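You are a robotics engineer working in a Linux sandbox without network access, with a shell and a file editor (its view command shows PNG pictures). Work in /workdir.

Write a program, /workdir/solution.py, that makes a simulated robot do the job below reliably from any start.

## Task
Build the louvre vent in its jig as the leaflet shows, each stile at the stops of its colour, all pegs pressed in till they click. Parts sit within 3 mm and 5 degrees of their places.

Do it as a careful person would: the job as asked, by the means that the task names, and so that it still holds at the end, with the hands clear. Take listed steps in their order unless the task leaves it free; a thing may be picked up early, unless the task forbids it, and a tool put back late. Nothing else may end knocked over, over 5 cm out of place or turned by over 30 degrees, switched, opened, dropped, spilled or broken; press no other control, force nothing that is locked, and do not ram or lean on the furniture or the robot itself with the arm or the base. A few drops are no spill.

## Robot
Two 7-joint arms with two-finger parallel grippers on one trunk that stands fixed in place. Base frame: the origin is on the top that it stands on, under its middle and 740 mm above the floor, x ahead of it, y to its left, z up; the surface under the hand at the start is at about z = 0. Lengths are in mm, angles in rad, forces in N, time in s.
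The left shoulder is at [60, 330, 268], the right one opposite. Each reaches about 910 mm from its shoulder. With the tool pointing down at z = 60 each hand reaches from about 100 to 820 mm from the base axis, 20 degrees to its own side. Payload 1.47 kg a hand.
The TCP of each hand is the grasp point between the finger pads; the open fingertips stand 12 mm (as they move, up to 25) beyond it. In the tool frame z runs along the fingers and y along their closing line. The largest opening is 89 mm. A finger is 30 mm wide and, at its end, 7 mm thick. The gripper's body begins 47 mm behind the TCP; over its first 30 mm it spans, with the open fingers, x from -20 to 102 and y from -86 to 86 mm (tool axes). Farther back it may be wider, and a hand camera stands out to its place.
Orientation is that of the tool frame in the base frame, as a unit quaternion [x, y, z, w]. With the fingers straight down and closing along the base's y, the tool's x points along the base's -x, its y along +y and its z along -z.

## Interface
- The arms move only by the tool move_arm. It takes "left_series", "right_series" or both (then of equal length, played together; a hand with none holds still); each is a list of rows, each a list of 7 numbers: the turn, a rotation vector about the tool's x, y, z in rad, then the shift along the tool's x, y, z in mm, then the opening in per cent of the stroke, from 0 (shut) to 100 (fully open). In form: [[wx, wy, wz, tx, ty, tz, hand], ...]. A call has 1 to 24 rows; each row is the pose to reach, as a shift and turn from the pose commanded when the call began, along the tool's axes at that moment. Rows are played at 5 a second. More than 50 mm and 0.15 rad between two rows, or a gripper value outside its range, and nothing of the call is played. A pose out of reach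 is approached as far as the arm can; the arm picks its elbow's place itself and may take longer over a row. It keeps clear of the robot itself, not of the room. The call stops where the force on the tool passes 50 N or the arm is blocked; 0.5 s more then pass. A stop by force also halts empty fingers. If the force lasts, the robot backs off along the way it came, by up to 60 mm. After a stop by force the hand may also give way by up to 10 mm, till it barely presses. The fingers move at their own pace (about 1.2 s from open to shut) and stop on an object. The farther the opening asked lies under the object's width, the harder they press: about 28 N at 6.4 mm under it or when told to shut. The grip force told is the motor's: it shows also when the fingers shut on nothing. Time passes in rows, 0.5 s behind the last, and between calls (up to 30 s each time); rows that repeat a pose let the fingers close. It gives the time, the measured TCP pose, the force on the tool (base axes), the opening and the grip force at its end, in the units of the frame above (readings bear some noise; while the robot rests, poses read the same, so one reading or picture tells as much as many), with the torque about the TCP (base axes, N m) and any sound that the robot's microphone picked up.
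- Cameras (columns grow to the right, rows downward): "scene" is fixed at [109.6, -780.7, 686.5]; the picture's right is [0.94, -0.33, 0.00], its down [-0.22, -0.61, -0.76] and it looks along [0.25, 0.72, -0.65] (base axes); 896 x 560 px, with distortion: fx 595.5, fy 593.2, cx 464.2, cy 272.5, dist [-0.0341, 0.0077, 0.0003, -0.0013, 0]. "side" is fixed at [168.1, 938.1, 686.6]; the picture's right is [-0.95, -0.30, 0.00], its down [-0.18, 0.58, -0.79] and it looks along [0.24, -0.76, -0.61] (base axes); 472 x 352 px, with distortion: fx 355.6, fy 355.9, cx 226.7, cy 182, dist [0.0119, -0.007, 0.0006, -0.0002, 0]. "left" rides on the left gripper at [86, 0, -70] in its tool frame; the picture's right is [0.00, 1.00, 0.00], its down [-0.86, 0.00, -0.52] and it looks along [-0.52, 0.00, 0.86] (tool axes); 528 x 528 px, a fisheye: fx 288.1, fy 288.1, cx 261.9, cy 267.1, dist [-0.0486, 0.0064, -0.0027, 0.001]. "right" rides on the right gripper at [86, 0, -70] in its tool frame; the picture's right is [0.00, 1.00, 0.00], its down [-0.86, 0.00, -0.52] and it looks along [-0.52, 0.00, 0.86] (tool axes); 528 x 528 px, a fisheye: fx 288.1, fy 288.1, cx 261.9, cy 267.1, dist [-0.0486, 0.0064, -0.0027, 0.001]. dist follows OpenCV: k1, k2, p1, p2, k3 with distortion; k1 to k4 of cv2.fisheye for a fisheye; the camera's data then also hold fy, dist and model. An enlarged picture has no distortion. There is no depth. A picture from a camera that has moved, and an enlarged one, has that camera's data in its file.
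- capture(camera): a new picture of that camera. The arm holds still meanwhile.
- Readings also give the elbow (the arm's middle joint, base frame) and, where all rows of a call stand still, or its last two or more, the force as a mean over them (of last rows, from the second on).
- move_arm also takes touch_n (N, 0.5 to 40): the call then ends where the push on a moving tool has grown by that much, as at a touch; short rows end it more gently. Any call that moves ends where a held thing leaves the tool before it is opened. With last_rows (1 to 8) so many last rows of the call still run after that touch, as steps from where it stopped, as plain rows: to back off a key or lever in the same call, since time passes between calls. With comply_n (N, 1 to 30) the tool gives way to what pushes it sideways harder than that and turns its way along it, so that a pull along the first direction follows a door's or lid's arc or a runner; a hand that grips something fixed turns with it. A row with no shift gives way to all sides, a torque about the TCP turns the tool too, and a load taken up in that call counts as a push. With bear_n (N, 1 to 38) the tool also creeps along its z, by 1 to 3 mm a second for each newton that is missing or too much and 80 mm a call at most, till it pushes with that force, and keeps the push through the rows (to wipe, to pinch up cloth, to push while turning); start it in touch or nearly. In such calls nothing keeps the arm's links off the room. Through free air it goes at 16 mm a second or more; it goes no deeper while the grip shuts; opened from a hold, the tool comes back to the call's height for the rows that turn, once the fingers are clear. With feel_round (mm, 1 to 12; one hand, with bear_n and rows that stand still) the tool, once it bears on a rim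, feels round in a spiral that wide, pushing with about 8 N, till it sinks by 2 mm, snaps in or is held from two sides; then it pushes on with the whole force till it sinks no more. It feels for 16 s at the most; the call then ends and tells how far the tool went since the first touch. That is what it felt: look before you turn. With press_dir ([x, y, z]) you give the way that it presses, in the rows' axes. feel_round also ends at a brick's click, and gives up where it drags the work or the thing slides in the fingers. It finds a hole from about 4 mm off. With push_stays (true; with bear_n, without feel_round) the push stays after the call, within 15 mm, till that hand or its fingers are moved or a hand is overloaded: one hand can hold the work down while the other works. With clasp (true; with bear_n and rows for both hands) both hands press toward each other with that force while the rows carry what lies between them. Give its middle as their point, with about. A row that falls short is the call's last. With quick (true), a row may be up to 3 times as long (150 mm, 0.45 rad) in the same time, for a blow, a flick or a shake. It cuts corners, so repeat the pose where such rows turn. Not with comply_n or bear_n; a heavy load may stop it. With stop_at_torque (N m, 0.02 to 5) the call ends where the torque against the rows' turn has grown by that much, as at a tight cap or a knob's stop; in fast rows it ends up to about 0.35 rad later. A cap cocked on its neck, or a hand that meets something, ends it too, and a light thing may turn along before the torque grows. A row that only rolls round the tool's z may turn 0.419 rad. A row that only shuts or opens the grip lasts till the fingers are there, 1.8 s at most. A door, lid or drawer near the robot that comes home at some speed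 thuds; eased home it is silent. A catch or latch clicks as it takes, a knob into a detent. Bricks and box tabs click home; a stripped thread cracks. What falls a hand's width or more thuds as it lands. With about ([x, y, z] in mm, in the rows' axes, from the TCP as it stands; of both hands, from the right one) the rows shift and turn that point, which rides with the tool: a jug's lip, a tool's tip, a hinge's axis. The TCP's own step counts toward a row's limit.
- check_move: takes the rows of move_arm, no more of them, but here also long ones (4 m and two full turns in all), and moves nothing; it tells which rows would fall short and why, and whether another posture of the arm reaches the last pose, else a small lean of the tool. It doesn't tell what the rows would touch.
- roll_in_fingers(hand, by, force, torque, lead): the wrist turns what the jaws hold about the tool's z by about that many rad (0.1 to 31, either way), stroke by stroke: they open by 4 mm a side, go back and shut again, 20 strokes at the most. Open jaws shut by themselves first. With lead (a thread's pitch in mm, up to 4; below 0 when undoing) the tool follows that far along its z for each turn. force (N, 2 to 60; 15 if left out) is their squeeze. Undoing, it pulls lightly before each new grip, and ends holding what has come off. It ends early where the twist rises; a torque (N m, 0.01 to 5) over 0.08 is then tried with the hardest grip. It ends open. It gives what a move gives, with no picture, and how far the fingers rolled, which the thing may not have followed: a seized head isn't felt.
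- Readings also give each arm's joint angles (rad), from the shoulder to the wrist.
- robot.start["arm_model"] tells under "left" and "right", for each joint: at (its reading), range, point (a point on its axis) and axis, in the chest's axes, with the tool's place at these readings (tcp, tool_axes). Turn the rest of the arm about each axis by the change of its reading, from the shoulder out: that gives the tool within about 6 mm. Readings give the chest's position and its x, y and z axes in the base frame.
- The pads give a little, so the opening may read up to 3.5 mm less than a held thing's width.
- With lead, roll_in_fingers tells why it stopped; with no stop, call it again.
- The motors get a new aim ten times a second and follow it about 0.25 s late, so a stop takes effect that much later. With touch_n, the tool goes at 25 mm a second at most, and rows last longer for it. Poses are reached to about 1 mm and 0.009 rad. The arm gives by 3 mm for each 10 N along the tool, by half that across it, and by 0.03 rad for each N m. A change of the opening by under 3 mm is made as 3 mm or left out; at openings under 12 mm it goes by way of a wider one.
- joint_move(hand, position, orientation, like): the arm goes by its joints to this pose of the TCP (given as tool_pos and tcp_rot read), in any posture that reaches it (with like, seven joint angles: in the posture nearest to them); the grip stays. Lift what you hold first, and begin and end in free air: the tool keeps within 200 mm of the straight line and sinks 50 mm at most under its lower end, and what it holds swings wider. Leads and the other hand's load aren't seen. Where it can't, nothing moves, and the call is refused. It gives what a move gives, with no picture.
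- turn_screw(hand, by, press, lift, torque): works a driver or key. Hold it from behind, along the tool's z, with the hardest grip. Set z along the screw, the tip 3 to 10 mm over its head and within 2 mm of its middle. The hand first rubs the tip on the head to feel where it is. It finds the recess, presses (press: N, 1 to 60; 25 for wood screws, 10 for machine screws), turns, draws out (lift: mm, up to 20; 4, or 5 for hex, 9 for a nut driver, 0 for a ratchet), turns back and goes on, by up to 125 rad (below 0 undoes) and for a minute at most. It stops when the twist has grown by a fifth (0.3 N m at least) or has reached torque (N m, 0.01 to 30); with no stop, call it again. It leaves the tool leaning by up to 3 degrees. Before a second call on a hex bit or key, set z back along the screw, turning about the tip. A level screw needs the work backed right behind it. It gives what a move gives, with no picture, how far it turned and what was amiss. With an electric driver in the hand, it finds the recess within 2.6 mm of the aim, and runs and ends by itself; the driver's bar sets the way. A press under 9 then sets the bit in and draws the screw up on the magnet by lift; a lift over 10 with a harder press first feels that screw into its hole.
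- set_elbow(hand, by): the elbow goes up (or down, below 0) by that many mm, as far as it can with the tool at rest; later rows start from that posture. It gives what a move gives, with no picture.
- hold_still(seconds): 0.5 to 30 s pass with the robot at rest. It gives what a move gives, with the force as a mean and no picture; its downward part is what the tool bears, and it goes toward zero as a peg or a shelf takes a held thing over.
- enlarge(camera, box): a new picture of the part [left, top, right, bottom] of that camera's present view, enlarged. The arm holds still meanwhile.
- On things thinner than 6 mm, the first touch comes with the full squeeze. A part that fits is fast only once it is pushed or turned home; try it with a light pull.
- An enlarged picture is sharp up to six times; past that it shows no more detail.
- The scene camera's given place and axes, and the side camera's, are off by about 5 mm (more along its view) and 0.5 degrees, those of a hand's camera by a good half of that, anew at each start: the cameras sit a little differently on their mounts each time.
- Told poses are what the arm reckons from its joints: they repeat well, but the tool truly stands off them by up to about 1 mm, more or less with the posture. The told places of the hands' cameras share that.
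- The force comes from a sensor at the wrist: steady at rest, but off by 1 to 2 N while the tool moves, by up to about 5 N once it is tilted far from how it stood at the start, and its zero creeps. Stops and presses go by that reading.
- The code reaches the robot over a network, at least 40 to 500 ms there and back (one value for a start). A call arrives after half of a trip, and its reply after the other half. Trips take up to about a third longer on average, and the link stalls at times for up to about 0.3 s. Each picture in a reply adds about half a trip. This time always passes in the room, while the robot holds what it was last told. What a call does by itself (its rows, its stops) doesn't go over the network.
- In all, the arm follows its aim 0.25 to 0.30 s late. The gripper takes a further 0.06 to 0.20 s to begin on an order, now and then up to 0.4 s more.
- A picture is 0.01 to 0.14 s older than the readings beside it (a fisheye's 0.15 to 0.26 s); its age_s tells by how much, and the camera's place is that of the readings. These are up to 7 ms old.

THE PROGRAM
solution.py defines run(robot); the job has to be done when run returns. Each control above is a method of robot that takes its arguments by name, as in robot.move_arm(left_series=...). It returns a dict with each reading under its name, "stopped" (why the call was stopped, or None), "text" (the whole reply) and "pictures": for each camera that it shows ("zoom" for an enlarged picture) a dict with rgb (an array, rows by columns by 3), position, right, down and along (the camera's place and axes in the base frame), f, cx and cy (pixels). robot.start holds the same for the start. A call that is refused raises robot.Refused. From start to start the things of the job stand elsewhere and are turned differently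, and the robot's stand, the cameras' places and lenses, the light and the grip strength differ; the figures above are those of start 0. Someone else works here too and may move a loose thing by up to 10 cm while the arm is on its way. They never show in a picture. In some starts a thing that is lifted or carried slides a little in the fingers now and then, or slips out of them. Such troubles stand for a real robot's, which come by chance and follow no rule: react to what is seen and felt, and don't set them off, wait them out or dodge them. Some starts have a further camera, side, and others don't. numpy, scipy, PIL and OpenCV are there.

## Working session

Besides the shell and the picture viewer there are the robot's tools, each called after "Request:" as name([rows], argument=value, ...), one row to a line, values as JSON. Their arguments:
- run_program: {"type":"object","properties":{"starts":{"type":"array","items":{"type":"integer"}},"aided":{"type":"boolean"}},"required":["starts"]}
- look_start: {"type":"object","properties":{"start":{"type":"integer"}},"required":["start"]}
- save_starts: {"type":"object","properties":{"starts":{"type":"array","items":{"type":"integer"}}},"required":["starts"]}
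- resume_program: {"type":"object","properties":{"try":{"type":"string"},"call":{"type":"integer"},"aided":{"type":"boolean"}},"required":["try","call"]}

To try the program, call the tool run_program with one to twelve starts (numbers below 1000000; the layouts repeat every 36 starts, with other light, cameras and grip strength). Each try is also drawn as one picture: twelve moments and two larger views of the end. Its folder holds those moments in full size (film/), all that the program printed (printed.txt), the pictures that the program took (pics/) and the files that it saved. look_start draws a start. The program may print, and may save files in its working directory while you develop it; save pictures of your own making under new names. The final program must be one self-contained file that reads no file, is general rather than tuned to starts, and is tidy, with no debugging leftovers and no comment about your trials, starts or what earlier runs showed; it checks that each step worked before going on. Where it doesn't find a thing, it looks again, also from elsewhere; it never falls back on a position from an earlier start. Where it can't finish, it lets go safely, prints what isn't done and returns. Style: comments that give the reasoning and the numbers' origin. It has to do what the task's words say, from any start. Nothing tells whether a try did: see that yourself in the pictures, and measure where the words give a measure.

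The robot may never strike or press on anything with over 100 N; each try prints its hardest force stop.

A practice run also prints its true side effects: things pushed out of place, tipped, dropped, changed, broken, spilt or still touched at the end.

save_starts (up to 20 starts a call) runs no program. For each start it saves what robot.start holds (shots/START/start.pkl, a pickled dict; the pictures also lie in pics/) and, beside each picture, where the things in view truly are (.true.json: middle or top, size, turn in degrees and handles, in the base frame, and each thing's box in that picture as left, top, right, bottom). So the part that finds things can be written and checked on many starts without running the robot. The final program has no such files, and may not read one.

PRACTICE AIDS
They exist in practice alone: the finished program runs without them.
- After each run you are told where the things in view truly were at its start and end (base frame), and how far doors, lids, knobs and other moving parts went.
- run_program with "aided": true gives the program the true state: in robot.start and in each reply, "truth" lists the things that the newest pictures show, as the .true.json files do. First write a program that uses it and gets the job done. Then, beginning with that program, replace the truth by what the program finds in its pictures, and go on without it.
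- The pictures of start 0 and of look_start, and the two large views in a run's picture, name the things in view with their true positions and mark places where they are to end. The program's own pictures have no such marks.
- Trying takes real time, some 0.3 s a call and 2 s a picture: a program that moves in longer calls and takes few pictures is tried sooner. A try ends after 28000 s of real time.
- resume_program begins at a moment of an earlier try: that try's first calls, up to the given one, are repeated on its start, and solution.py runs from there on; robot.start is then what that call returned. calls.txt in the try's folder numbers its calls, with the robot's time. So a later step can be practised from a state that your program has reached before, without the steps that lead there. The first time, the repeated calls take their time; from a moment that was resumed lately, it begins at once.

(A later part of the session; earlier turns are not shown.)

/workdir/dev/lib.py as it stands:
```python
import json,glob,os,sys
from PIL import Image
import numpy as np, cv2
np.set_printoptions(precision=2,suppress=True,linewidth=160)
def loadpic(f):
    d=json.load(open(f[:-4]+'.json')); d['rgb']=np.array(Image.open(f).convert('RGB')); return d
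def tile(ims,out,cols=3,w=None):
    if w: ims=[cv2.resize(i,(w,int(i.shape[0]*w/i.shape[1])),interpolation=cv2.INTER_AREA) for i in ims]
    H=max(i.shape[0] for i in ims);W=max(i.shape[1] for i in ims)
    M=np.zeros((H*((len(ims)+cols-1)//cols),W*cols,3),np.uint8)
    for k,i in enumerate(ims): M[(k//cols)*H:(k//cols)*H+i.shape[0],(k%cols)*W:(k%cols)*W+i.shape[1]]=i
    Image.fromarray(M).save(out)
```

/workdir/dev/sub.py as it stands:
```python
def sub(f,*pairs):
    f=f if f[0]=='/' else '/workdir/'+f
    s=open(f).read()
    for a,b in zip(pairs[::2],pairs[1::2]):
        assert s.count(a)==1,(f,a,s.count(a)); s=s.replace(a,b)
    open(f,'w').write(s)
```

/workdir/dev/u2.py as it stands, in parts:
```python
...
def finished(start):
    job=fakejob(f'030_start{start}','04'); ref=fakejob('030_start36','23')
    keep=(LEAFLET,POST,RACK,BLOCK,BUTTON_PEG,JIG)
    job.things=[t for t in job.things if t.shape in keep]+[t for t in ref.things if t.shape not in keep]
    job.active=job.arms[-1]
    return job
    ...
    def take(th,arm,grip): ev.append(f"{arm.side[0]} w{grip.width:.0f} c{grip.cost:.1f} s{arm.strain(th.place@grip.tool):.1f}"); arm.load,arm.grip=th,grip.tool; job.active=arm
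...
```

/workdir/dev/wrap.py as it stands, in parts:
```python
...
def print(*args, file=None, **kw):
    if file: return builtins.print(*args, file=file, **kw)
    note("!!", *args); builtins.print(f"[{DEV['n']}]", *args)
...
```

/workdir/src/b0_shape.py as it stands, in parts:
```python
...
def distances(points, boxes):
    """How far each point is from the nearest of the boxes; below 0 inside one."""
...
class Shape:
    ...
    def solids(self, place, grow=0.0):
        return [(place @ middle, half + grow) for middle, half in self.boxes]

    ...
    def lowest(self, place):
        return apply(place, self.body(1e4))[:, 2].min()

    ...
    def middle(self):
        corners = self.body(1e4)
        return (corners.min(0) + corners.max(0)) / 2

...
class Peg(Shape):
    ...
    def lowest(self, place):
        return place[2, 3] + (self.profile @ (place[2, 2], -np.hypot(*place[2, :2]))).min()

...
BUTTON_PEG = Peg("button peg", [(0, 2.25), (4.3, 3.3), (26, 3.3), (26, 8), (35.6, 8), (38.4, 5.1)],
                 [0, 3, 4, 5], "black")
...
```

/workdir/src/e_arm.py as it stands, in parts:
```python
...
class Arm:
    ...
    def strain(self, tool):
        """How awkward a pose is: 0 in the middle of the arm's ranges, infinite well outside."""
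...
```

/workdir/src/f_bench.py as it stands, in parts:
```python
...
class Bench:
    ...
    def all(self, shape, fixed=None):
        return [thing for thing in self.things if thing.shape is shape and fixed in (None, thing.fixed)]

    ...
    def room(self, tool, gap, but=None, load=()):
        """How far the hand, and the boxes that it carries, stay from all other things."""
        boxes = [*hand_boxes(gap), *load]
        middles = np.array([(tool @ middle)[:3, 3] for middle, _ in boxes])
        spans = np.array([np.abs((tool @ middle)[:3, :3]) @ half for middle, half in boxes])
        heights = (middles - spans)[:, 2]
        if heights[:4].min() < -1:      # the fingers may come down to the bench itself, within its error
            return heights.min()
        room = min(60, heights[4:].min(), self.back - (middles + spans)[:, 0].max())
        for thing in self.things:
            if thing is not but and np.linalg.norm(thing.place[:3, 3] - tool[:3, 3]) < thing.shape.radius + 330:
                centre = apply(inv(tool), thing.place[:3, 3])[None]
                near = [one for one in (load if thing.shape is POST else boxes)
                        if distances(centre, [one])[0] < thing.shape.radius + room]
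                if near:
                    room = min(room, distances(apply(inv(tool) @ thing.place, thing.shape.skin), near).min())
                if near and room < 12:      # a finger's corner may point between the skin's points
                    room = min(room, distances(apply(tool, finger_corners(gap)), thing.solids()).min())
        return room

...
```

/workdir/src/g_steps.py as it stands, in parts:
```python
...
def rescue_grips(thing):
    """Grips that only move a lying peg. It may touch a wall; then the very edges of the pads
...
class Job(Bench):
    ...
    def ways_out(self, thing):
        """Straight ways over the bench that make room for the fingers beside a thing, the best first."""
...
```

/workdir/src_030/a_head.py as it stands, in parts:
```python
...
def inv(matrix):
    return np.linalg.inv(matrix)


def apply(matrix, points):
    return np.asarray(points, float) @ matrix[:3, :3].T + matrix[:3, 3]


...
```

View /tmp/m.png

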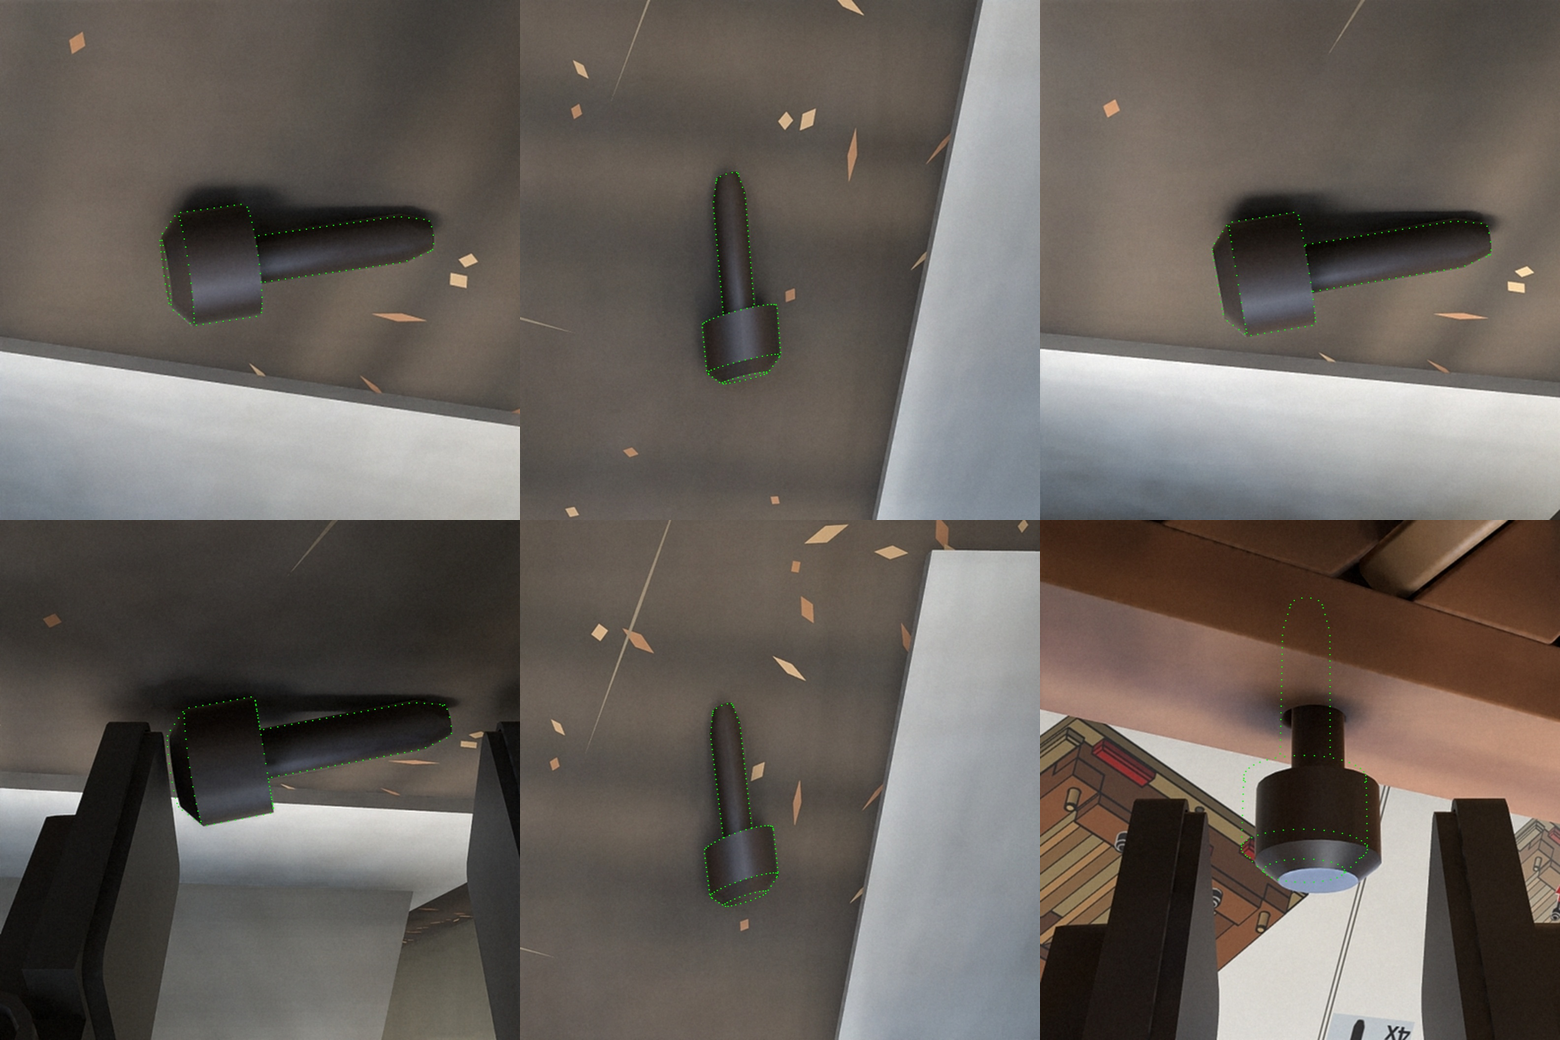

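View /workdir/runs/031_start45/film.png

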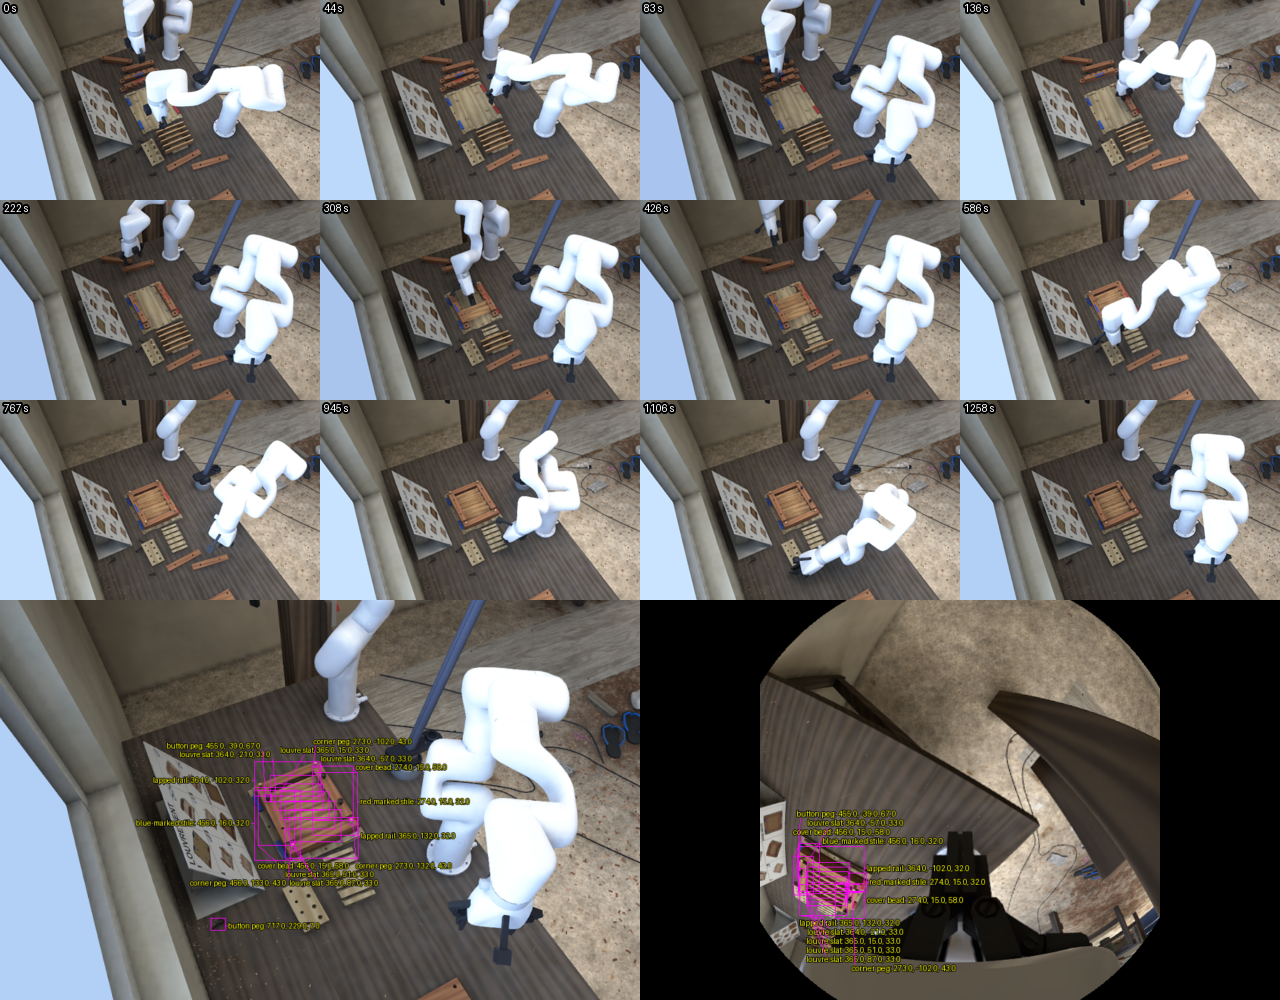

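```bash
cd /workdir && grep -n "LEAFLET" src/b0_shape.py | head; grep -n "def hand_boxes" -A32 src/b0_shape.py; sed -n '/^LEAFLET/,/^$/p' src/b0_shape.py; cat dev/u1.py dev/u2.py dev/fake.py
```

```text
164:LEAFLET_FOOT = 190.0                        # how far the leaflet's foot plate reaches back
295:    leaflet.solid(0, LEAFLET_FOOT, -210, 210, 0, 4)
296:    leaflet.solid(100, LEAFLET_FOOT, -140, 140, 0, 160)     # its prop
301:LEAFLET = make_leaflet()
325:def hand_boxes(gap):
326-    """The hand in the tool's frame: fingers (the first four boxes), links, body, camera, wrist."""
327-    tip, half = fingertip(gap), gap / 2
328-    boxes = [box(-15, 15, a * half, a * (half + 7), tip - 38, tip) for a in (-1, 1)]
329-    boxes += [box(-10, 10, a * half, a * (half + 14), tip - 50, tip - 11) for a in (-1, 1)]
330-    boxes += [box(-20, 20, a * half, a * (half + 26), -47, tip - 38) for a in (-1, 1)]
331-    reach = max(half + 42, 58)
332-    return boxes + [box(-22, 22, -reach, reach, -77, -46), box(-42, 42, -62, 62, -160, -68),
333-                    box(38, 104, -23, 23, -122, -45), box(-72, -39, -30, 30, -150, -78),
334-                    box(-55, 55, -55, 55, -300, -160)]
335-
336-
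337-def finger_corners(gap):
338-    return np.vstack([lattice(one, 1e4) for one in hand_boxes(gap)[:2]])
LEAFLET_FOOT = 190.0                        # how far the leaflet's foot plate reaches back
BLOCK_HOLES = (-51.0, -17.0, 17.0, 51.0)    # along it; wide ones at y = 18, narrow ones at -18

LEAFLET = make_leaflet()
RACK = Shape("rack")                        # x along the slats that stand in it
RACK.solid(-45, 45, -78, 78, 0, 22)
POST = Shape("post")                        # an arm's foot, or the camera's pole between them
POST.solid(-62, 62, -45, 45, 0, 340)
POST.solid(-45, 45, -62, 62, 0, 340)
RED_STILE, BLUE_STILE = make_stile("red", 1), make_stile("blue", -1)
CORNER_PEG = Peg("corner peg", [(0, 3.5), (4, 5), (53, 5), (54, 4.2)], [0, 3], "pale")
BUTTON_PEG = Peg("button peg", [(0, 2.25), (4.3, 3.3), (26, 3.3), (26, 8), (35.6, 8), (38.4, 5.1)],
                 [0, 3, 4, 5], "black")

from fake import *
import time
job=fakejob('030_start37','26')
print(job.back)
for t in job.things: print(t.shape.name, f6(t.place), t.fixed, t.middle.round())
peg=job.all(BUTTON_PEG,False)[0]
for arm in job.arms:
    print(arm.side, arm.shoulder)
    for g in fitting_grips(peg): print(' fit', round(arm.strain(peg.place@g.tool),1), round(job.room(peg.place@g.tool,g.opening,peg),1))
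    R=[(arm.strain(peg.place@g.tool),job.room(peg.place@g.tool,g.opening,peg),g.cost) for g in rescue_grips(peg)]
    print(len(R),[np.round(r,1) for r in R if r[0]<np.inf and r[1]>-15][:20])
job.seat=job.all(BEAD)[1].place@shift(54,0,2)
t=time.time()
places=job.free_places(peg,peg.place,EZ); print(len(places),time.time()-t)
for p in places: print(f6(p))
c=job.plan(peg,rescue_grips(peg),places); print(c and (c[0].side,c[1][1:],f6(c[2])),time.time()-t)
g=fitting_grips(peg)[2]; tool=peg.place@g.tool; print(f6(tool))
for o in job.things:
    if o is not peg:
        d=[distances(apply(inv(tool)@o.place,o.shape.skin),[b]).min() for b in hand_boxes(g.opening)]
        if min(d)<20: print(o.shape.name,np.round(d))
from fake import *
import time, multiprocessing, off
off.__dict__['note']=lambda *a: None
def finished(start):
    job=fakejob(f'030_start{start}','04'); ref=fakejob('030_start36','23')
    keep=(LEAFLET,POST,RACK,BLOCK,BUTTON_PEG,JIG)
    job.things=[t for t in job.things if t.shape in keep]+[t for t in ref.things if t.shape not in keep]
    job.active=job.arms[-1]
    return job
def trial(job,peg,seat):
    ev=[]; t=time.time()
    def take(th,arm,grip): ev.append(f"{arm.side[0]} w{grip.width:.0f} c{grip.cost:.1f} s{arm.strain(th.place@grip.tool):.1f}"); arm.load,arm.grip=th,grip.tool; job.active=arm
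    def lay(arm,place):
        th=arm.load; arm.load=None; th.place=place; ev.append(f"lay {th.middle[:2].round()}")
    def approach(th,arm,grip): raise Stuck('DRAG')
    job.take,job.lay_down,job.approach=take,lay,approach
    others=[o for o in job.all(BUTTON_PEG,False) if o is not peg]
    for o in others: o.fixed=True
    job.dead_ends=[]; place=peg.place; active=job.active
    try: job.fetch(BUTTON_PEG,seat)
    except (Trouble,Stuck) as e: ev.append('FAIL '+str(e)[:12])
    for o in others: o.fixed=False
    for a in job.arms: a.load=None
    peg.place=place; job.active=active
    return f"{peg.middle[:2].round()} yaw {np.degrees(np.arctan2(*peg.place[1::-1,2])):.0f} {ev} {time.time()-t:.0f}s"
def seats(job): return [b.place@shift(x,0,2) for b in job.all(BEAD) for x in (-54,54)]
def one(start):
    job=finished(start); out=[]
    for k,peg in enumerate(sorted(job.all(BUTTON_PEG,False),key=lambda p:p.middle[0])): out.append(f"{start} "+trial(job,peg,seats(job)[k]))
    return '\n'.join(out)
def rand(seed):
    rng=np.random.default_rng(seed); start=36+seed%12; job=finished(start)
    pegs=job.all(BUTTON_PEG,False); peg=pegs[rng.integers(4)]
    for _ in range(1000):
        p=flat(rng.uniform(0,345),rng.uniform(125,385),0,rng.uniform(0,7))@RESTS[BUTTON_PEG][0].pose
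        if distances(apply(p,BUTTON_PEG.skin),job.solids(peg)).min()>6 and apply(p,BUTTON_PEG.skin)[:,0].max()<job.back-20: break
    peg.place=p; lf=job.all(LEAFLET)[0].place
    return f"{seed} leaf{apply(inv(lf),peg.middle)[:2].round()} "+trial(job,peg,seats(job)[rng.integers(4)])
if __name__=='__main__':
    cv2.setNumThreads(1)
    with multiprocessing.Pool(2) as p:
        for o in (p.imap(one,range(36,48)) if len(sys.argv)<2 else p.imap(rand,eval(sys.argv[1]))): print(o,flush=True)
from off import *
def fakejob(run,k='*'):
    st=state(run,k)
    class R:
        start=dict(st['start'], text='', pictures={s: dict(p, rgb=np.zeros((528, 528, 3), np.uint8) + 60) for s, p in zip(('right', 'left'), st['first'])})
    job=Job(R())
    job.back=st.get('back',385); job.arms=[a for a in job.both if a.side in st.get('working',('left','right'))]
    for arm,d in zip(job.both,st['arms']):
        vars(arm).update(d); arm.reaches=lambda poses:True
        if arm.side==st['active']: job.active=arm
    job.use=lambda arm:None
    for name,d in st['things']:
        t=Thing(SH[name],None); vars(t).update(d); job.things.append(t)
    return job
```

```bash
cd /workdir && awk '$1>=873 && $1<=896' runs/031_start45/log.txt | cut -c1-220; awk '$1>=725 && $1<=737' runs/031_start45/log.txt | cut -c1-240; grep -n "^\[7[0-4]" runs/031_start45/notes.txt | cut -c1-200 | head -20
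```

```text
873 move_arm left {'left_series': 11} 2.1s 1153.6 [507.5 205.3 171.4] [0.2 0.2 0.3] 0.0 [ 1.29 -0.19 -1.04  2.4  -0.07  0.58  0.69] None
874 move_arm left {'left_series': 11} 2.5s 1156.4 [651.8 251.4 170.2] [0.  0.2 0.2] 0.0 [ 0.79  0.62 -0.98  1.69  0.96  1.19  1.06] None
875 set_elbow left {'hand': 'left', 'by': 250} 1.1s 1157.8 [651.4 252.6 170.7] [-0.2  0.3 -0.1] 0.0 [ 0.43  0.44 -0.48  1.72  0.66  1.02  1.21] None {'left hand out of reach, approached as far as the arm can': 'row 1'}
876 move_arm left {'left_series': 5} 1.4s 1159.4 [679.8 262.2 107.1] [ 0.1  0.4 -0.2] 0.0 [ 0.35  0.64 -0.45  1.6   0.79  1.01  1.33] None
877 enlarge None {'camera': 'left', 'box': [214, 185, 321, 291]} 0.8s
878 move_arm left {'left_series': 11, 'touch_n': 3} 5.0s 1164.9 [685.5 236.2  40.3] [ 0.   0.3 -0.3] 0.0 [ 0.36  0.76 -0.39  1.59  0.84  0.89  1.32] stopped in row 11 (left hand): the force on the tool changed by as much
879 move_arm left {'left_series': 22, 'bear_n': 4} 6.3s 1169.9 [684.  248.4  37.3] [-0.7  1.   3.1] 0.0 [ 0.34  0.76 -0.39  1.6   0.85  0.89  1.29] None
880 move_arm left {'left_series': 5} 1.7s 1171.5 [683.1 247.9  85.3] [-0.2  0.4 -0.2] 0.0 [ 0.36  0.68 -0.42  1.6   0.78  0.96  1.36] None
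881 check_move left {'left_series': 2} 0.2s every row is in reach
882 check_move left {'left_series': 3} 0.6s every row is in reach
883 move_arm left {'left_series': 18} 4.0s 1176.5 [602.9 292.8 200.6] [-0.2  0.4  0. ] 88.9 [ 0.51  0.3  -0.49  1.77  0.15  1.11 -0.04] None
884 capture None {'camera': 'left'} 0.8s
885 enlarge None {'camera': 'left', 'box': [287, 70, 375, 158]} 1.5s
886 check_move left {'left_series': 3} 4.9s every row is in reach
887 check_move left {'left_series': 3} 0.2s every row is in reach
888 check_move left {'left_series': 3} 0.7s every row is in reach
889 move_arm left {'left_series': 18} 3.7s 1189.3 [687.5 274.9  89.6] [-0.1  0.6 -0.4] 43.6 [ 0.29  0.73 -0.48  1.56  1.    1.11  1.13] None
890 enlarge None {'camera': 'left', 'box': [195, 187, 309, 301]} 0.7s
891 move_arm left {'left_series': 4, 'touch_n': 6} 4.2s 1194.5 [696.3 238.5  31.9] [-0.2  0.3 -0.3] 43.6 [ 0.32  0.83 -0.42  1.53  1.06  0.99  1.13] None
892 enlarge None {'camera': 'left', 'box': [166, 239, 324, 396]} 0.8s
893 move_arm left {'left_series': 1} 2.7s 1196.8 [697.2 240.2  33.7] [0.1 0.8 0.7] 0.0 [ 0.31  0.83 -0.42  1.53  1.06  0.99  1.13] stopped in row 1 (left hand): the held thing left the tool; the commanded pose is now the
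894 move_arm left {'left_series': 1} 1.9s 1198.3 [697.1 240.2  33.9] [-0.2  0.5 -0.4] 43.6 [ 0.31  0.83 -0.42  1.53  1.06  1.    1.13] None {'left_mean force': [-0.2, 0.44, 0.04], 'right_mean force': [0.1, -0.31, 0.63]}
895 move_arm left {'left_series': 2} 1.1s 1199.5 [688.2 273.4  92. ] [-0.2  0.3 -0.3] 43.6 [ 0.29  0.71 -0.47  1.57  0.98  1.08  1.15] None
896 check_move left {'left_series': 2} 0.1s every row is in reach
725 check_move left {'left_series': 4} 1.2s left hand would fall short: row 2, 3, 4 (row 2: the arm would meet the robot's body; short by 160.0 mm and 0.401 rad; another posture of the arm reaches the last pose)
726 check_move left {'left_series': 4} 0.5s left hand would fall short: row 2, 3, 4 (row 2: the arm would meet the robot's body; short by 96.0 mm and 0.349 rad; another posture of the arm reaches the last pose)
727 check_move left {'left_series': 4} 0.6s left hand would fall short: row 2, 3, 4 (row 2: the arm would meet the robot's body; short by 130.0 mm and 0.314 rad; another posture of the arm reaches the last pose)
728 check_move left {'left_series': 4} 0.4s left hand would fall short: row 2, 3, 4 (row 2: the arm would meet the robot's body; short by 26.0 mm and 0.087 rad; another posture of the arm reaches the last pose)
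729 check_move left {'left_series': 4} 0.4s left hand would fall short: row 4 (row 4: the arm would meet the robot's body; short by 112.0 mm and 0.0 rad; another posture of the arm reaches the last pose)
730 check_move left {'left_series': 4} 0.7s left hand would fall short: row 4 (row 4: the arm would meet the robot's body; short by 104.0 mm and 0.0 rad; another posture of the arm reaches the last pose)
731 check_move left {'left_series': 4} 0.5s left hand would fall short: row 4 (row 4: the arm would meet the robot's body; short by 103.0 mm and 0.0 rad; another posture of the arm reaches the last pose)
732 check_move left {'left_series': 4} 0.3s left hand would fall short: row 2, 3, 4 (row 2: the arm would meet the robot's body; short by 107.0 mm and 0.401 rad; another posture of the arm reaches the last pose)
733 check_move left {'left_series': 3} 0.3s left hand would fall short: row 2, 3 (row 2: the arm would meet the robot's body; short by 180.0 mm and 0.436 rad; another posture of the arm reaches the last pose)
734 move_arm left {'left_series': 5} 1.4s 946.4 [306.4 315.2  96.5] [0.1 0.3 0. ] 15.6 [ 1.98  1.29 -2.11  3.04  1.39  1.54 -2.13] None {'left hand out of reach, approached as far as the arm can': "row 2 (row 2: the arm would meet the robot
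735 set_elbow left {'hand': 'left', 'by': 250} 1.2s 947.3 [306.4 315.2  96.6] [ 0.   0.4 -0.1] 15.6 [ 1.98  1.29 -2.11  3.04  1.39  1.54 -2.13] None {'left hand out of reach, approached as far as the arm can': 'row 1'}
736 move_arm left {'left_series': 2} 1.5s 948.3 [306.1 315.1 147.3] [ 0.1  0.1 -0.1] 15.6 [ 1.95  1.35 -2.32  2.97  1.18  1.65 -2.07] None
737 check_move left {'left_series': 2} 1.2s every row is in reach
7:[700] confirm button peg left 0.68 <[-0.   0.5 -0. ] [-0.6 -0.3  0.7]>
8:[735] !! button peg: the left hand fell short of its aim
```

```bash
cd /workdir && awk '$1>=689 && $1<=724' runs/031_start45/log.txt | cut -c1-250; sed -n 1,30p runs/031_start45/notes.txt | cut -c1-200; sed -n 283,299p src/b0_shape.py
```

```text
689 move_arm left {'left_series': 8, 'touch_n': 5} 3.4s 904.7 [398.3 426.2  27.2] [-0.3  0.3  0.6] 15.6 [-0.18  0.06 -0.09  2.68  0.02  0.41  1.87] stopped in row 8 (left hand): the force on the tool changed by as much as was asked; the commanded pos
690 move_arm left {'left_series': 1} 1.0s 905.7 [398.4 426.2  27.1] [0.  0.5 0.1] 22.4 [-0.18  0.06 -0.09  2.68  0.02  0.41  1.87] None {'left_mean force': [0.01, 0.34, 0.19], 'right_mean force': [0.19, -0.14, 0.39]}
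691 move_arm left {'left_series': 3} 1.2s 906.9 [397.9 426.7  52.5] [-0.1  0.4  0. ] 22.4 [-0.18 -0.03 -0.1   2.68 -0.    0.5   1.89] None
692 check_move left {'left_series': 4} 0.3s every row is in reach
693 check_move left {'left_series': 4} 0.3s every row is in reach
694 check_move left {'left_series': 5} 0.2s every row is in reach
695 move_arm left {'left_series': 21} 4.1s 912.4 [373.6 462.3 111.1] [ 0.2  0.  -0.1] 26.4 [ 0.24 -0.29 -0.95  2.67  0.52  0.76 -1.04] None
696 move_arm left {'left_series': 11} 2.3s 915.2 [362.2 478.9  76.5] [ 0.   0.  -0.1] 26.4 [ 0.83 -0.47 -1.76  2.61  0.5   0.78 -2.27] None
697 set_elbow left {'hand': 'left', 'by': 250} 1.1s 916.5 [361.9 478.9  76.3] [ 0.1 -0.1 -0.1] 26.4 [ 1.15 -0.19 -2.06  2.58  0.81  0.95 -2.51] None {'left hand out of reach, approached as far as the arm can': 'row 1'}
698 enlarge None {'camera': 'left', 'box': [210, 204, 313, 307]} 0.7s
699 move_arm left {'left_series': 4, 'touch_n': 6} 4.6s 921.7 [391.3 435.5  28.8] [ 0.1  0.  -0.1] 26.4 [ 1.35 -0.45 -2.11  2.61  0.83  0.65 -2.51] None
700 enlarge None {'camera': 'left', 'box': [191, 257, 328, 394]} 0.8s
701 move_arm left {'left_series': 1} 1.7s 923.3 [391.3 435.5  28.7] [ 0.1  0.1 -0.1] 15.6 [ 1.35 -0.45 -2.11  2.61  0.83  0.65 -2.51] None {'left_mean force': [0.15, 0.04, -0.07], 'right_mean force': [0.21, -0.08, 0.34]}
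702 move_arm left {'left_series': 3} 1.8s 924.5 [391.4 435.7  63.5] [ 0.1  0.2 -0.3] 15.6 [ 1.22 -0.28 -1.97  2.62  0.89  0.79 -2.48] None
703 check_move left {'left_series': 21} 1.3s every row is in reach
704 move_arm left {'left_series': 6} 2.9s 927.3 [320.4 335.6  95.4] [0.2 0.3 0.3] 15.6 [ 1.87  1.02 -2.16  2.99  1.35  1.38 -2.27] None
705 set_elbow left {'hand': 'left', 'by': 250} 2.0s 928.8 [320.4 335.7  95.2] [ 0.1  0.1 -0.2] 15.6 [ 2.55  0.64 -2.81  3.04  0.99  0.83 -2.04] None {'left hand out of reach, approached as far as the arm can': 'row 1'}
706 move_arm left {'left_series': 3} 2.6s 930.7 [306.3 315.3  97.4] [ 0.1  0.2 -0.1] 15.6 [ 1.97  1.29 -2.11  3.04  1.38  1.54 -2.13] None {'left hand out of reach, approached as far as the arm can': "row 2 (row 2: the arm would meet the robot's body
707 set_elbow left {'hand': 'left', 'by': 250} 1.1s 931.6 [306.5 315.2  97.6] [0.  0.2 0.1] 15.6 [ 1.98  1.29 -2.11  3.04  1.38  1.54 -2.13] None {'left hand out of reach, approached as far as the arm can': 'row 1'}
708 check_move left {'left_series': 21} 1.8s left hand would fall short: row 2, 3, 4, 5, 6, 7, 8, 9, 10, 11, 12, 13, 14, 15, 16, 17, 18, 19, 20, 21 (row 2: the arm would meet the robot's body; short by 17.0 mm and 0.052 rad; another posture of t
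709 check_move left {'left_series': 21} 1.9s left hand would fall short: row 2, 3, 4, 5, 6, 7, 8, 9, 10, 11, 12, 13, 14, 15, 16, 17, 18, 19, 20, 21 (row 2: the arm would meet the robot's body; short by 15.0 mm and 0.052 rad; another posture of t
710 check_move left {'left_series': 21} 2.3s left hand would fall short: row 2, 3, 4, 5, 6, 7, 8, 9, 10, 11, 12, 13, 14, 15, 16, 17, 18, 19, 20, 21 (row 2: the arm would meet the robot's body; short by 17.0 mm and 0.052 rad; another posture of t
711 check_move left {'left_series': 4} 1.1s left hand would fall short: row 2, 3, 4 (row 2: the arm would meet the robot's body; short by 160.0 mm and 0.401 rad; another posture of the arm reaches the last pose)
712 check_move left {'left_series': 4} 0.5s left hand would fall short: row 2, 3, 4 (row 2: the arm would meet the robot's body; short by 96.0 mm and 0.349 rad; another posture of the arm reaches the last pose)
713 check_move left {'left_series': 4} 0.5s left hand would fall short: row 2, 3, 4 (row 2: the arm would meet the robot's body; short by 129.0 mm and 0.314 rad; another posture of the arm reaches the last pose)
714 check_move left {'left_series': 4} 0.4s left hand would fall short: row 2, 3, 4 (row 2: the arm would meet the robot's body; short by 29.0 mm and 0.105 rad; another posture of the arm reaches the last pose)
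715 check_move left {'left_series': 4} 0.4s left hand would fall short: row 4 (row 4: the arm would meet the robot's body; short by 112.0 mm and 0.0 rad; another posture of the arm reaches the last pose)
716 check_move left {'left_series': 4} 0.4s left hand would fall short: row 4 (row 4: the arm would meet the robot's body; short by 103.0 mm and 0.0 rad; another posture of the arm reaches the last pose)
717 check_move left {'left_series': 4} 0.5s left hand would fall short: row 4 (row 4: the arm would meet the robot's body; short by 103.0 mm and 0.0 rad; another posture of the arm reaches the last pose)
718 check_move left {'left_series': 4} 0.3s left hand would fall short: row 2, 3, 4 (row 2: the arm would meet the robot's body; short by 107.0 mm and 0.401 rad; another posture of the arm reaches the last pose)
719 check_move left {'left_series': 3} 0.3s left hand would fall short: row 2, 3 (row 2: the arm would meet the robot's body; short by 179.0 mm and 0.436 rad; another posture of the arm reaches the last pose)
720 move_arm left {'left_series': 5} 1.4s 938.6 [306.5 315.2  97.6] [0.1 0.1 0.1] 15.6 [ 1.98  1.29 -2.11  3.04  1.38  1.54 -2.13] None {'left hand out of reach, approached as far as the arm can': "row 2 (row 2: the arm would meet the robot's body; s
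721 set_elbow left {'hand': 'left', 'by': 250} 1.1s 939.5 [306.5 315.2  97.6] [0.  0.1 0. ] 15.6 [ 1.98  1.29 -2.11  3.04  1.38  1.54 -2.13] None {'left hand out of reach, approached as far as the arm can': 'row 1'}
722 check_move left {'left_series': 21} 1.7s left hand would fall short: row 2, 3, 4, 5, 6, 7, 8, 9, 10, 11, 12, 13, 14, 15, 16, 17, 18, 19, 20, 21 (row 2: the arm would meet the robot's body; short by 17.0 mm and 0.052 rad; another posture of t
723 check_move left {'left_series': 21} 1.8s left hand would fall short: row 2, 3, 4, 5, 6, 7, 8, 9, 10, 11, 12, 13, 14, 15, 16, 17, 18, 19, 20, 21 (row 2: the arm would meet the robot's body; short by 15.0 mm and 0.052 rad; another posture of t
724 check_move left {'left_series': 21} 1.9s left hand would fall short: row 2, 3, 4, 5, 6, 7, 8, 9, 10, 11, 12, 13, 14, 15, 16, 17, 18, 19, 20, 21 (row 2: the arm would meet the robot's body; short by 17.0 mm and 0.052 rad; another posture of t
[675] ===== 23 button peg 0s
[677] take <[138.7  -0.1 114.6] [-17.    0.   34.7]> (np.float64(16.0), np.float64(26.0), 0.0)
[680] confirm button peg left 0.74 <[0.1 0.3 0. ] [-1.1  0.4 -1.1]>
[682] confirm button peg left 0.66 <[-0.2 -0.3  0. ] [-0.4  0.3 -0.3]>
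[693] take <[  0.1 149.6  -0. ] [-17.8   0.   46.9]> (np.float64(16.0), np.float64(26.0), 0.0)
[698] confirm button peg left 0.70 <[ 0.3  0.8 -0.1] [ 1.4  0.2 -0.6]>
[700] confirm button peg left 0.68 <[-0.   0.5 -0. ] [-0.6 -0.3  0.7]>
[735] !! button peg: the left hand fell short of its aim
[750] take <[118.5  -0.4 135.1] [-21.7   0.2  27.6]> (np.float64(16.0), np.float64(26.0), 1.2)
[756] confirm button peg left 0.77 <[-0.4 -0.4 -0. ] [ 0.5  0.5 -0.5]>
[758] confirm button peg left 0.72 <[-0.  -0.1  0. ] [ 0.3 -0.  -0.6]>
[767] take <[  0.6 155.3  -0.1] [-16.6   0.1  48.3]> (np.float64(16.0), np.float64(26.0), 0.48)
[772] confirm button peg left 0.68 <[ 0.  -0.6 -0.3] [1.8 0.3 0.5]>
[774] confirm button peg left 0.65 <[-0.1  0.5 -0. ] [-0.1 -0.6  0.6]>
[785] held 0.71 <[-0.4  0.6  0. ] [ 0.2 -0.9 -0.2]>
[785] sight 0.66 <[ 0.3 -0.2  0.1] [-0.2 -0.4  0.6]>
[785] holder 0.67 <[-0.1 -0.1  0.1] [ 0.2 -0.1 -0.2]>
[787] in 18.55 <[-0.2  0.  -0.3] [ -0.1  -0.2 -12. ]> [-0.6  0.5  0.7]
[790] in 18.55 <[ 0.2 -0.  -0. ] [ -0.   -0.1 -12.1]> [-0.4  0.5  0.5]
[793] in 18.55 <[-0.3 -0.  -0.1] [  0.7  -0.8 -17.3]> [0.1 0.7 0.5]
[797] ===== 24 button peg 264s
[799] take <[  0.1 148.3  -0. ] [-18.2   0.   46.5]> (np.float64(16.0), np.float64(26.0), 0.0)
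[807] confirm button peg left 0.68 <[ 0.  -0.6 -0. ] [ 1.6  0.1 -1.2]>
[809] confirm button peg left 0.67 <[-0.   0.6  0. ] [-0.8 -0.2  0.5]>
[819] held 0.77 <[-0.1  0.3 -0. ] [-0.4  0.2  0.2]>
[819] sight 0.63 <[0.  0.2 0.1] [-0.   0.4  0.5]>
[819] holder 0.71 <[-0. -0.  0.] [-0.  0.  0.]>
[821] in 16.18 <[-0.2 -0.1 -0.2] [ -0.1  -0.2 -15.8]> [-1.3  1.   1.9]
[825] ===== 25 button peg 328s
[827] take <[ -0.1 148.8   0. ] [-18.   -0.   46.7]> (np.float64(16.0), np.float64(26.0), 0.0)
def make_leaflet():
    """From the middle of its lower edge, x toward its back: an A3 board that leans by 30 degrees."""
    leaflet, lean = Shape("leaflet"), turn(EY, np.pi / 6)
    leaflet.line((0, -210, 0), (0, 210, 0), 6.0)
    for y in (-210, 210):
        leaflet.line((0, y, 0), apply(lean, (0, y, 297)), 4.0)
        leaflet.patch("bench", -8, 8, y * 1.06, y * 1.12, 0)
        leaflet.patch("white", 8, 14, y * 0.8, y * 0.94, 0)
    leaflet.patch("white", 5, 5, -180, 180, 0)
    leaflet.patch("bench", -8, -8, -180, 180, 0)
    middle, half = box(0, 8, -210, 210, 0, 297)
    leaflet.boxes.append((lean @ middle, half))
    leaflet.solid(0, LEAFLET_FOOT, -210, 210, 0, 4)
    leaflet.solid(100, LEAFLET_FOOT, -140, 140, 0, 160)     # its prop
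    return leaflet
```

```bash
cd /workdir && cat dev/off.py | head -40; cat > dev/u3.py <<'EOF'
from u2 import *
for start,xy in ((38,(33,162)),(40,(173,280)),(45,(333,213))):
    job=finished(start)
    peg=min(job.all(BUTTON_PEG,False),key=lambda p:np.linalg.norm(p.middle[:2]-xy))
    print(start,peg.middle.round(),'axis',peg.place[:3,2].round(2),'back',round(job.back))
    for o in job.things:
        if o is not peg:
            d=distances(apply(peg.place,BUTTON_PEG.skin),o.solids()).min()
            if d<60: print('   ',o.shape.name,round(d,1),apply(inv(o.place),peg.middle).round(),(inv(o.place)@peg.place)[:3,2].round(2))
    for arm in job.arms:
        R=[(arm.strain(peg.place@g.tool),job.room(peg.place@g.tool,g.opening,peg),g.cost,g.width) for g in rescue_grips(peg)]
        R=[r for r in R if r[0]<np.inf]
        print('  ',arm.side,len(R),[np.round(r,1).tolist() for r in sorted(R,key=lambda r:-r[1])[:5]])
    print('  ways',[w.round().tolist() for w in job.ways_out(peg)[:6]])
EOF
cd dev && python3 u3.py
```

```text
# offline helpers: load the sources, views with a run's calibration
import sys; sys.path.insert(0,'/workdir/dev')
from lib import *
import pickle
def note(*a): print(*a)
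def show(*a): pass
for _f in sorted(glob.glob('/workdir/src/*.py')): exec(compile(open(_f).read(),_f,'exec'))
CAM=pose((86,0,-70),np.array([[0,1,0],[-0.8558,0,-0.5173],[-0.5173,0,0.8558]]).T)
def state(run,k='*'): return pickle.load(open(sorted(glob.glob(f'/workdir/runs/{run}/state{k}*.pkl') or glob.glob(f'/workdir/runs/{run}*/state{k}*.pkl'))[-1],'rb'))
def picfile(run,n):
    d=sorted(glob.glob(f'/workdir/runs/{run}*'))[0]
    if not os.path.exists(d+'/log.txt'): return glob.glob(f'{d}/pics/{n:03d}_*.png')[0]
    ns=[int(l.split()[0]) for l in open(d+'/log.txt') if l.split()[1] in ('capture','enlarge')]
    fs=sorted(glob.glob(d+'/pics/*.png'),key=lambda f:int(os.path.basename(f).split('_')[0]))
    return fs[len(fs)-len(ns):][ns.index(n)]
def getview(run,n,arm,gap=88.8):
    f=picfile(run,n)
    v=View(loadpic(f),inv(arm['origin']),arm['mount'],[],arm['tint'])
    v.tool=inv(arm['origin'])@v.told@inv(CAM); v.blockers=[(v.tool@m,h+1) for m,h in hand_boxes(gap)[:8]]
    return v
def overlay(view,items,s=2,others=()):
    im=cv2.resize(view.rgb.astype(np.uint8),None,fx=s,fy=s,interpolation=cv2.INTER_CUBIC)
    for shape,place in items:
        _,px,*_=drawn_edges(view,shape,place,others)
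        for u in px: cv2.circle(im,tuple(np.round(((u+0.5)*s-0.5)*16).astype(int)),14,(0,255,0),-1,cv2.LINE_AA,4)
    return im
import re
SH={s.name:s for s in list(globals().values()) if isinstance(s,Shape)}
def p6(t):
    v=np.array([float(x) for x in re.findall(r'-?\d+\.?\d*(?:e-?\d+)?',t)][:6]); v[:3]=np.radians(v[:3]); return from_six(v)
def f6(m): a=to_six(m); return f"<{np.degrees(a[:3]).round(1)} {a[3:].round(1)}>"
def events(run):
    d=sorted(glob.glob(f'/workdir/runs/{run}*'))[0]; st=state(run); arms={a['side']:a for a in st['arms']}
    for l in open(d+'/notes.txt'):
        m=re.match(r'\[(\d+)\] (\w+) (.*)',l)
        if not m: continue
        n,kind,rest=int(m[1]),m[2],m[3]
        if kind=='take': grip=p6(rest); wd=[float(x) for x in re.findall(r'\d+\.?\d*',rest[rest.index('>'):].replace('float64',''))]
        if kind=='confirm':
            m=re.match(r'(.*) (left|right) ',rest); shape,side=SH[m[1]],m[2]
38 [ 33. 162.   4.] axis [0.89 0.42 0.18] back 387
    jig -1.2 [ 33. 162.   4.] [0.89 0.42 0.18]
    peg block 44.5 [-103.   91.    5.] [ 0.42 -0.89  0.18]
    rack 59.9 [ 105. -121.    4.] [0.96 0.22 0.18]
    button peg 20.0 [ -9. -17. -36.] [-0.01 -0.26  0.97]
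    blue stile 38.7 [-161.  -58.   -9.] [-0.43  0.89  0.18]
    rail 20.8 [-32. -45.  -7.] [-0.89 -0.43  0.18]
    corner peg 55.8 [ 10.  73. -11.] [ 0.81 -0.55  0.18]
   right 124 [[2.0, -0.5, 5.1, 38.4], [2.5, -0.5, 5.1, 38.4], [2.7, -1.2, 5.0, 16.0], [2.0, -1.2, 5.0, 16.0], [2.1, -1.2, 5.0, 16.0]]
   left 130 [[1.5, -0.5, 5.1, 38.4], [0.1, -0.5, 5.1, 38.4], [0.2, -1.2, 5.0, 16.0], [2.5, -1.2, 5.0, 16.0], [0.1, -1.2, 5.0, 16.0]]
  ways [[-10.0, 22.0, 0.0], [-17.0, 36.0, 0.0], [-30.0, 27.0, 0.0], [-4.0, 70.0, 0.0], [-30.0, 63.0, 0.0], [36.0, 17.0, 0.0]]
40 [173. 280.  10.] axis [-0.18 -0.98  0.  ] back 406
    leaflet 44.2 [-47. 236.   7.] [-0.16 -0.99  0.01]
    peg block 0.5 [ 16. -47.  10.] [-0.98  0.18  0.  ]
    button peg 52.6 [-7. 76.  7.] [-0.07  0.93 -0.36]
    button peg 47.8 [-19. -39. -56.] [0.19 0.14 0.97]
   right 51 [[4.6, -1.6, 7.3, 38.4], [4.7, -1.6, 7.3, 38.4], [4.6, -2.7, 6.8, 38.4], [4.6, -2.7, 6.8, 38.4], [4.6, -3.0, 6.3, 38.4]]
   left 148 [[0.0, -0.7, 5.3, 38.4], [0.0, -0.7, 6.3, 38.4], [0.0, -1.6, 7.3, 38.4], [0.0, -1.6, 5.8, 38.4], [0.0, -2.7, 6.8, 38.4]]
  ways [[20.0, -13.0, 0.0], [24.0, -4.0, 0.0], [23.0, 5.0, 0.0], [20.0, 14.0, 0.0], [39.0, 8.0, 0.0], [33.0, 23.0, 0.0]]
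45 [333. 213.   4.] axis [-0.96 -0.23  0.18] back 392
    leaflet 24.3 [129. 246.  -1.] [-0.95 -0.24  0.19]
   right 11 [[3.8, -1.0, 7.2, 16.0], [4.4, -1.1, 3.7, 16.0], [4.2, -1.1, 2.2, 16.0], [6.3, -1.1, 3.7, 16.0], [6.1, -1.1, 2.2, 16.0]]
   left 114 [[5.7, -1.0, 7.2, 16.0], [0.0, -1.0, 7.2, 16.0], [4.2, -1.0, 7.2, 16.0], [0.9, -1.0, 7.2, 16.0], [1.4, -1.0, 7.2, 16.0]]
  ways [[-3.0, 14.0, 0.0], [-8.0, 11.0, 0.0], [-12.0, 7.0, 0.0], [-14.0, 2.0, 0.0], [-14.0, -3.0, 0.0], [14.0, -2.0, 0.0]]
```

```bash
cd /workdir && cat dev/sub.py; python3 - <<'EOF'
import sys; sys.path.insert(0,'dev')
from sub import sub
sub('src/f_bench.py','''        if heights[:4].min() < -1:      # the fingers may come down to the bench itself, within its error
            return heights.min()
''','''        # The fingers may come down to the bench itself, within its error and that of what they are to take.
        if heights[:4].min() < min(0, but.shape.lowest(but.place) if but else 0) - 1:
            return heights.min()
''')
EOF
grep -n "def lowest" -A4 src/b0_shape.py; cd dev; python3 u3.py | grep -v "^    "; time python3 u2.py | grep -v "\['[lr] w16 c[0-9.]* s[0-9.]*'\]"
```

```text
def sub(f,*pairs):
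    f=f if f[0]=='/' else '/workdir/'+f
    s=open(f).read()
    for a,b in zip(pairs[::2],pairs[1::2]):
        assert s.count(a)==1,(f,a,s.count(a)); s=s.replace(a,b)
    open(f,'w').write(s)
89:    def lowest(self, place):
90-        return apply(place, self.body(1e4))[:, 2].min()
91-
92-    @functools.cached_property
93-    def skin(self):
--
132:    def lowest(self, place):
133-        return place[2, 3] + (self.profile @ (place[2, 2], -np.hypot(*place[2, :2]))).min()
134-
135-    def edges(self, eye):
136-        outline = Shape(self.name)
38 [ 33. 162.   4.] axis [0.89 0.42 0.18] back 387
   right 124 [[2.0, -0.5, 5.1, 38.4], [2.5, -0.5, 5.1, 38.4], [2.5, -1.4, 4.1, 38.4], [2.0, -1.4, 4.1, 38.4], [2.4, -1.4, 3.6, 38.4]]
   left 130 [[1.5, -0.5, 5.1, 38.4], [0.1, -0.5, 5.1, 38.4], [0.1, -1.4, 4.1, 38.4], [1.5, -1.4, 4.1, 38.4], [0.1, -1.4, 3.6, 38.4]]
  ways [[-10.0, 22.0, 0.0], [-17.0, 36.0, 0.0], [-30.0, 27.0, 0.0], [-4.0, 70.0, 0.0], [-30.0, 63.0, 0.0], [36.0, 17.0, 0.0]]
40 [173. 280.  10.] axis [-0.18 -0.98  0.  ] back 406
   right 51 [[4.6, -1.6, 7.3, 38.4], [4.7, -1.6, 7.3, 38.4], [4.6, -2.7, 6.8, 38.4], [4.6, -2.7, 6.8, 38.4], [4.6, -3.0, 6.3, 38.4]]
   left 148 [[0.0, -0.7, 5.3, 38.4], [0.0, -0.7, 6.3, 38.4], [0.0, -1.6, 7.3, 38.4], [0.0, -1.6, 5.8, 38.4], [0.0, -2.7, 6.8, 38.4]]
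  ways [[20.0, -13.0, 0.0], [24.0, -4.0, 0.0], [23.0, 5.0, 0.0], [20.0, 14.0, 0.0], [39.0, 8.0, 0.0], [33.0, 23.0, 0.0]]
45 [333. 213.   4.] axis [-0.96 -0.23  0.18] back 392
   right 11 [[4.2, -32.7, 2.2, 16.0], [4.2, -32.7, 3.2, 16.0], [6.1, -32.7, 2.2, 16.0], [6.1, -32.7, 3.2, 16.0], [4.4, -37.6, 3.7, 16.0]]
   left 114 [[2.6, -11.4, 4.1, 38.4], [2.6, -11.4, 5.1, 38.4], [2.6, -11.4, 4.1, 38.4], [2.6, -11.4, 5.1, 38.4], [2.7, -15.4, 3.6, 38.4]]
  ways [[-3.0, 14.0, 0.0], [-8.0, 11.0, 0.0], [-12.0, 7.0, 0.0], [-14.0, 2.0, 0.0], [-14.0, -3.0, 0.0], [14.0, -2.0, 0.0]]
36 [ 55. 265.] yaw -10 ['l w16 c0.0 s0.0', 'lay [ -0. 360.]', 'l w16 c0.0 s0.2'] 3s
36 [188. 226.] yaw -8 ['l w16 c1.2 s0.0', 'lay [120. 400.]', 'l w16 c0.0 s0.2'] 3s
37 [ 64. 267.] yaw 87 ['l w38 c2.5 s0.0', 'lay [ 40. 400.]', 'l w16 c0.0 s0.2'] 4s
37 [202. 203.] yaw -104 ['l w16 c1.2 s0.2', 'lay [120. 400.]', 'l w16 c0.0 s0.1'] 3s
37 [297. 209.] yaw -171 ['l w38 c2.5 s2.0', 'lay [120. 440.]', 'l w16 c0.0 s0.0'] 3s
38 [ 33. 162.] yaw 26 ['FAIL DRAG'] 8s
38 [ 65. 211.] yaw 41 ['l w7 c2.0 s0.1', 'lay [ 40. 360.]', 'l w16 c0.0 s0.2'] 3s
38 [210. 189.] yaw -162 ['l w16 c1.2 s0.1', 'lay [120. 400.]', 'l w16 c0.0 s0.1'] 3s
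39 [ 64. 263.] yaw 24 ['l w7 c2.0 s0.1', 'lay [ 40. 360.]', 'l w16 c0.0 s0.2'] 3s
39 [281. 278.] yaw -78 ['l w16 c1.2 s0.3', 'lay [120. 400.]', 'l w16 c0.0 s0.1'] 3s
40 [173. 280.] yaw -100 ['FAIL DRAG'] 8s
42 [ 54. 180.] yaw -27 ['l w7 c2.0 s0.0', 'lay [ 40. 320.]', 'l w16 c0.0 s0.2'] 3s
42 [195. 244.] yaw 12 ['l w16 c0.0 s0.0', 'lay [ 40. 320.]', 'l w16 c0.0 s0.2'] 3s
43 [165. 146.] yaw -16 ['l w16 c1.2 s0.0', 'lay [120. 400.]', 'l w16 c0.0 s0.2'] 3s
43 [207. 279.] yaw 17 ['l w16 c1.2 s0.0', 'lay [120. 400.]', 'l w16 c0.0 s0.2'] 3s
43 [212. 334.] yaw -4 ['l w16 c0.0 s0.2', 'lay [120. 400.]', 'l w16 c0.0 s0.2'] 3s
44 [104. 167.] yaw -17 ['l w38 c4.1 s0.2', 'lay [ 40. 400.]', 'l w16 c0.0 s0.2'] 4s
44 [165. 138.] yaw -5 ['l w16 c1.2 s0.0', 'lay [ -0. 200.]', 'l w16 c0.0 s0.2'] 3s
44 [273. 251.] yaw -28 ['l w16 c2.2 s0.0', 'lay [120. 400.]', 'l w16 c0.0 s0.2'] 3s
45 [151. 177.] yaw -56 ['l w16 c0.0 s0.1', 'lay [ 40. 400.]', 'l w16 c0.0 s0.2'] 3s
45 [184. 219.] yaw 22 ['l w16 c1.2 s0.1', 'lay [ 40. 400.]', 'l w16 c0.0 s0.2'] 3s
45 [333. 213.] yaw -167 ['FAIL DRAG'] 7s
46 [275. 315.] yaw 57 ['l w16 c0.0 s1.5', 'lay [120. 400.]', 'l w16 c0.0 s0.2'] 3s
47 [162. 203.] yaw -125 ['r w16 c0.0 s0.1', 'lay [ 80. 200.]', 'r w16 c0.0 s0.2'] 2s
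real	0m52.534s
user	1m41.117s
sys	0m0.273s
```

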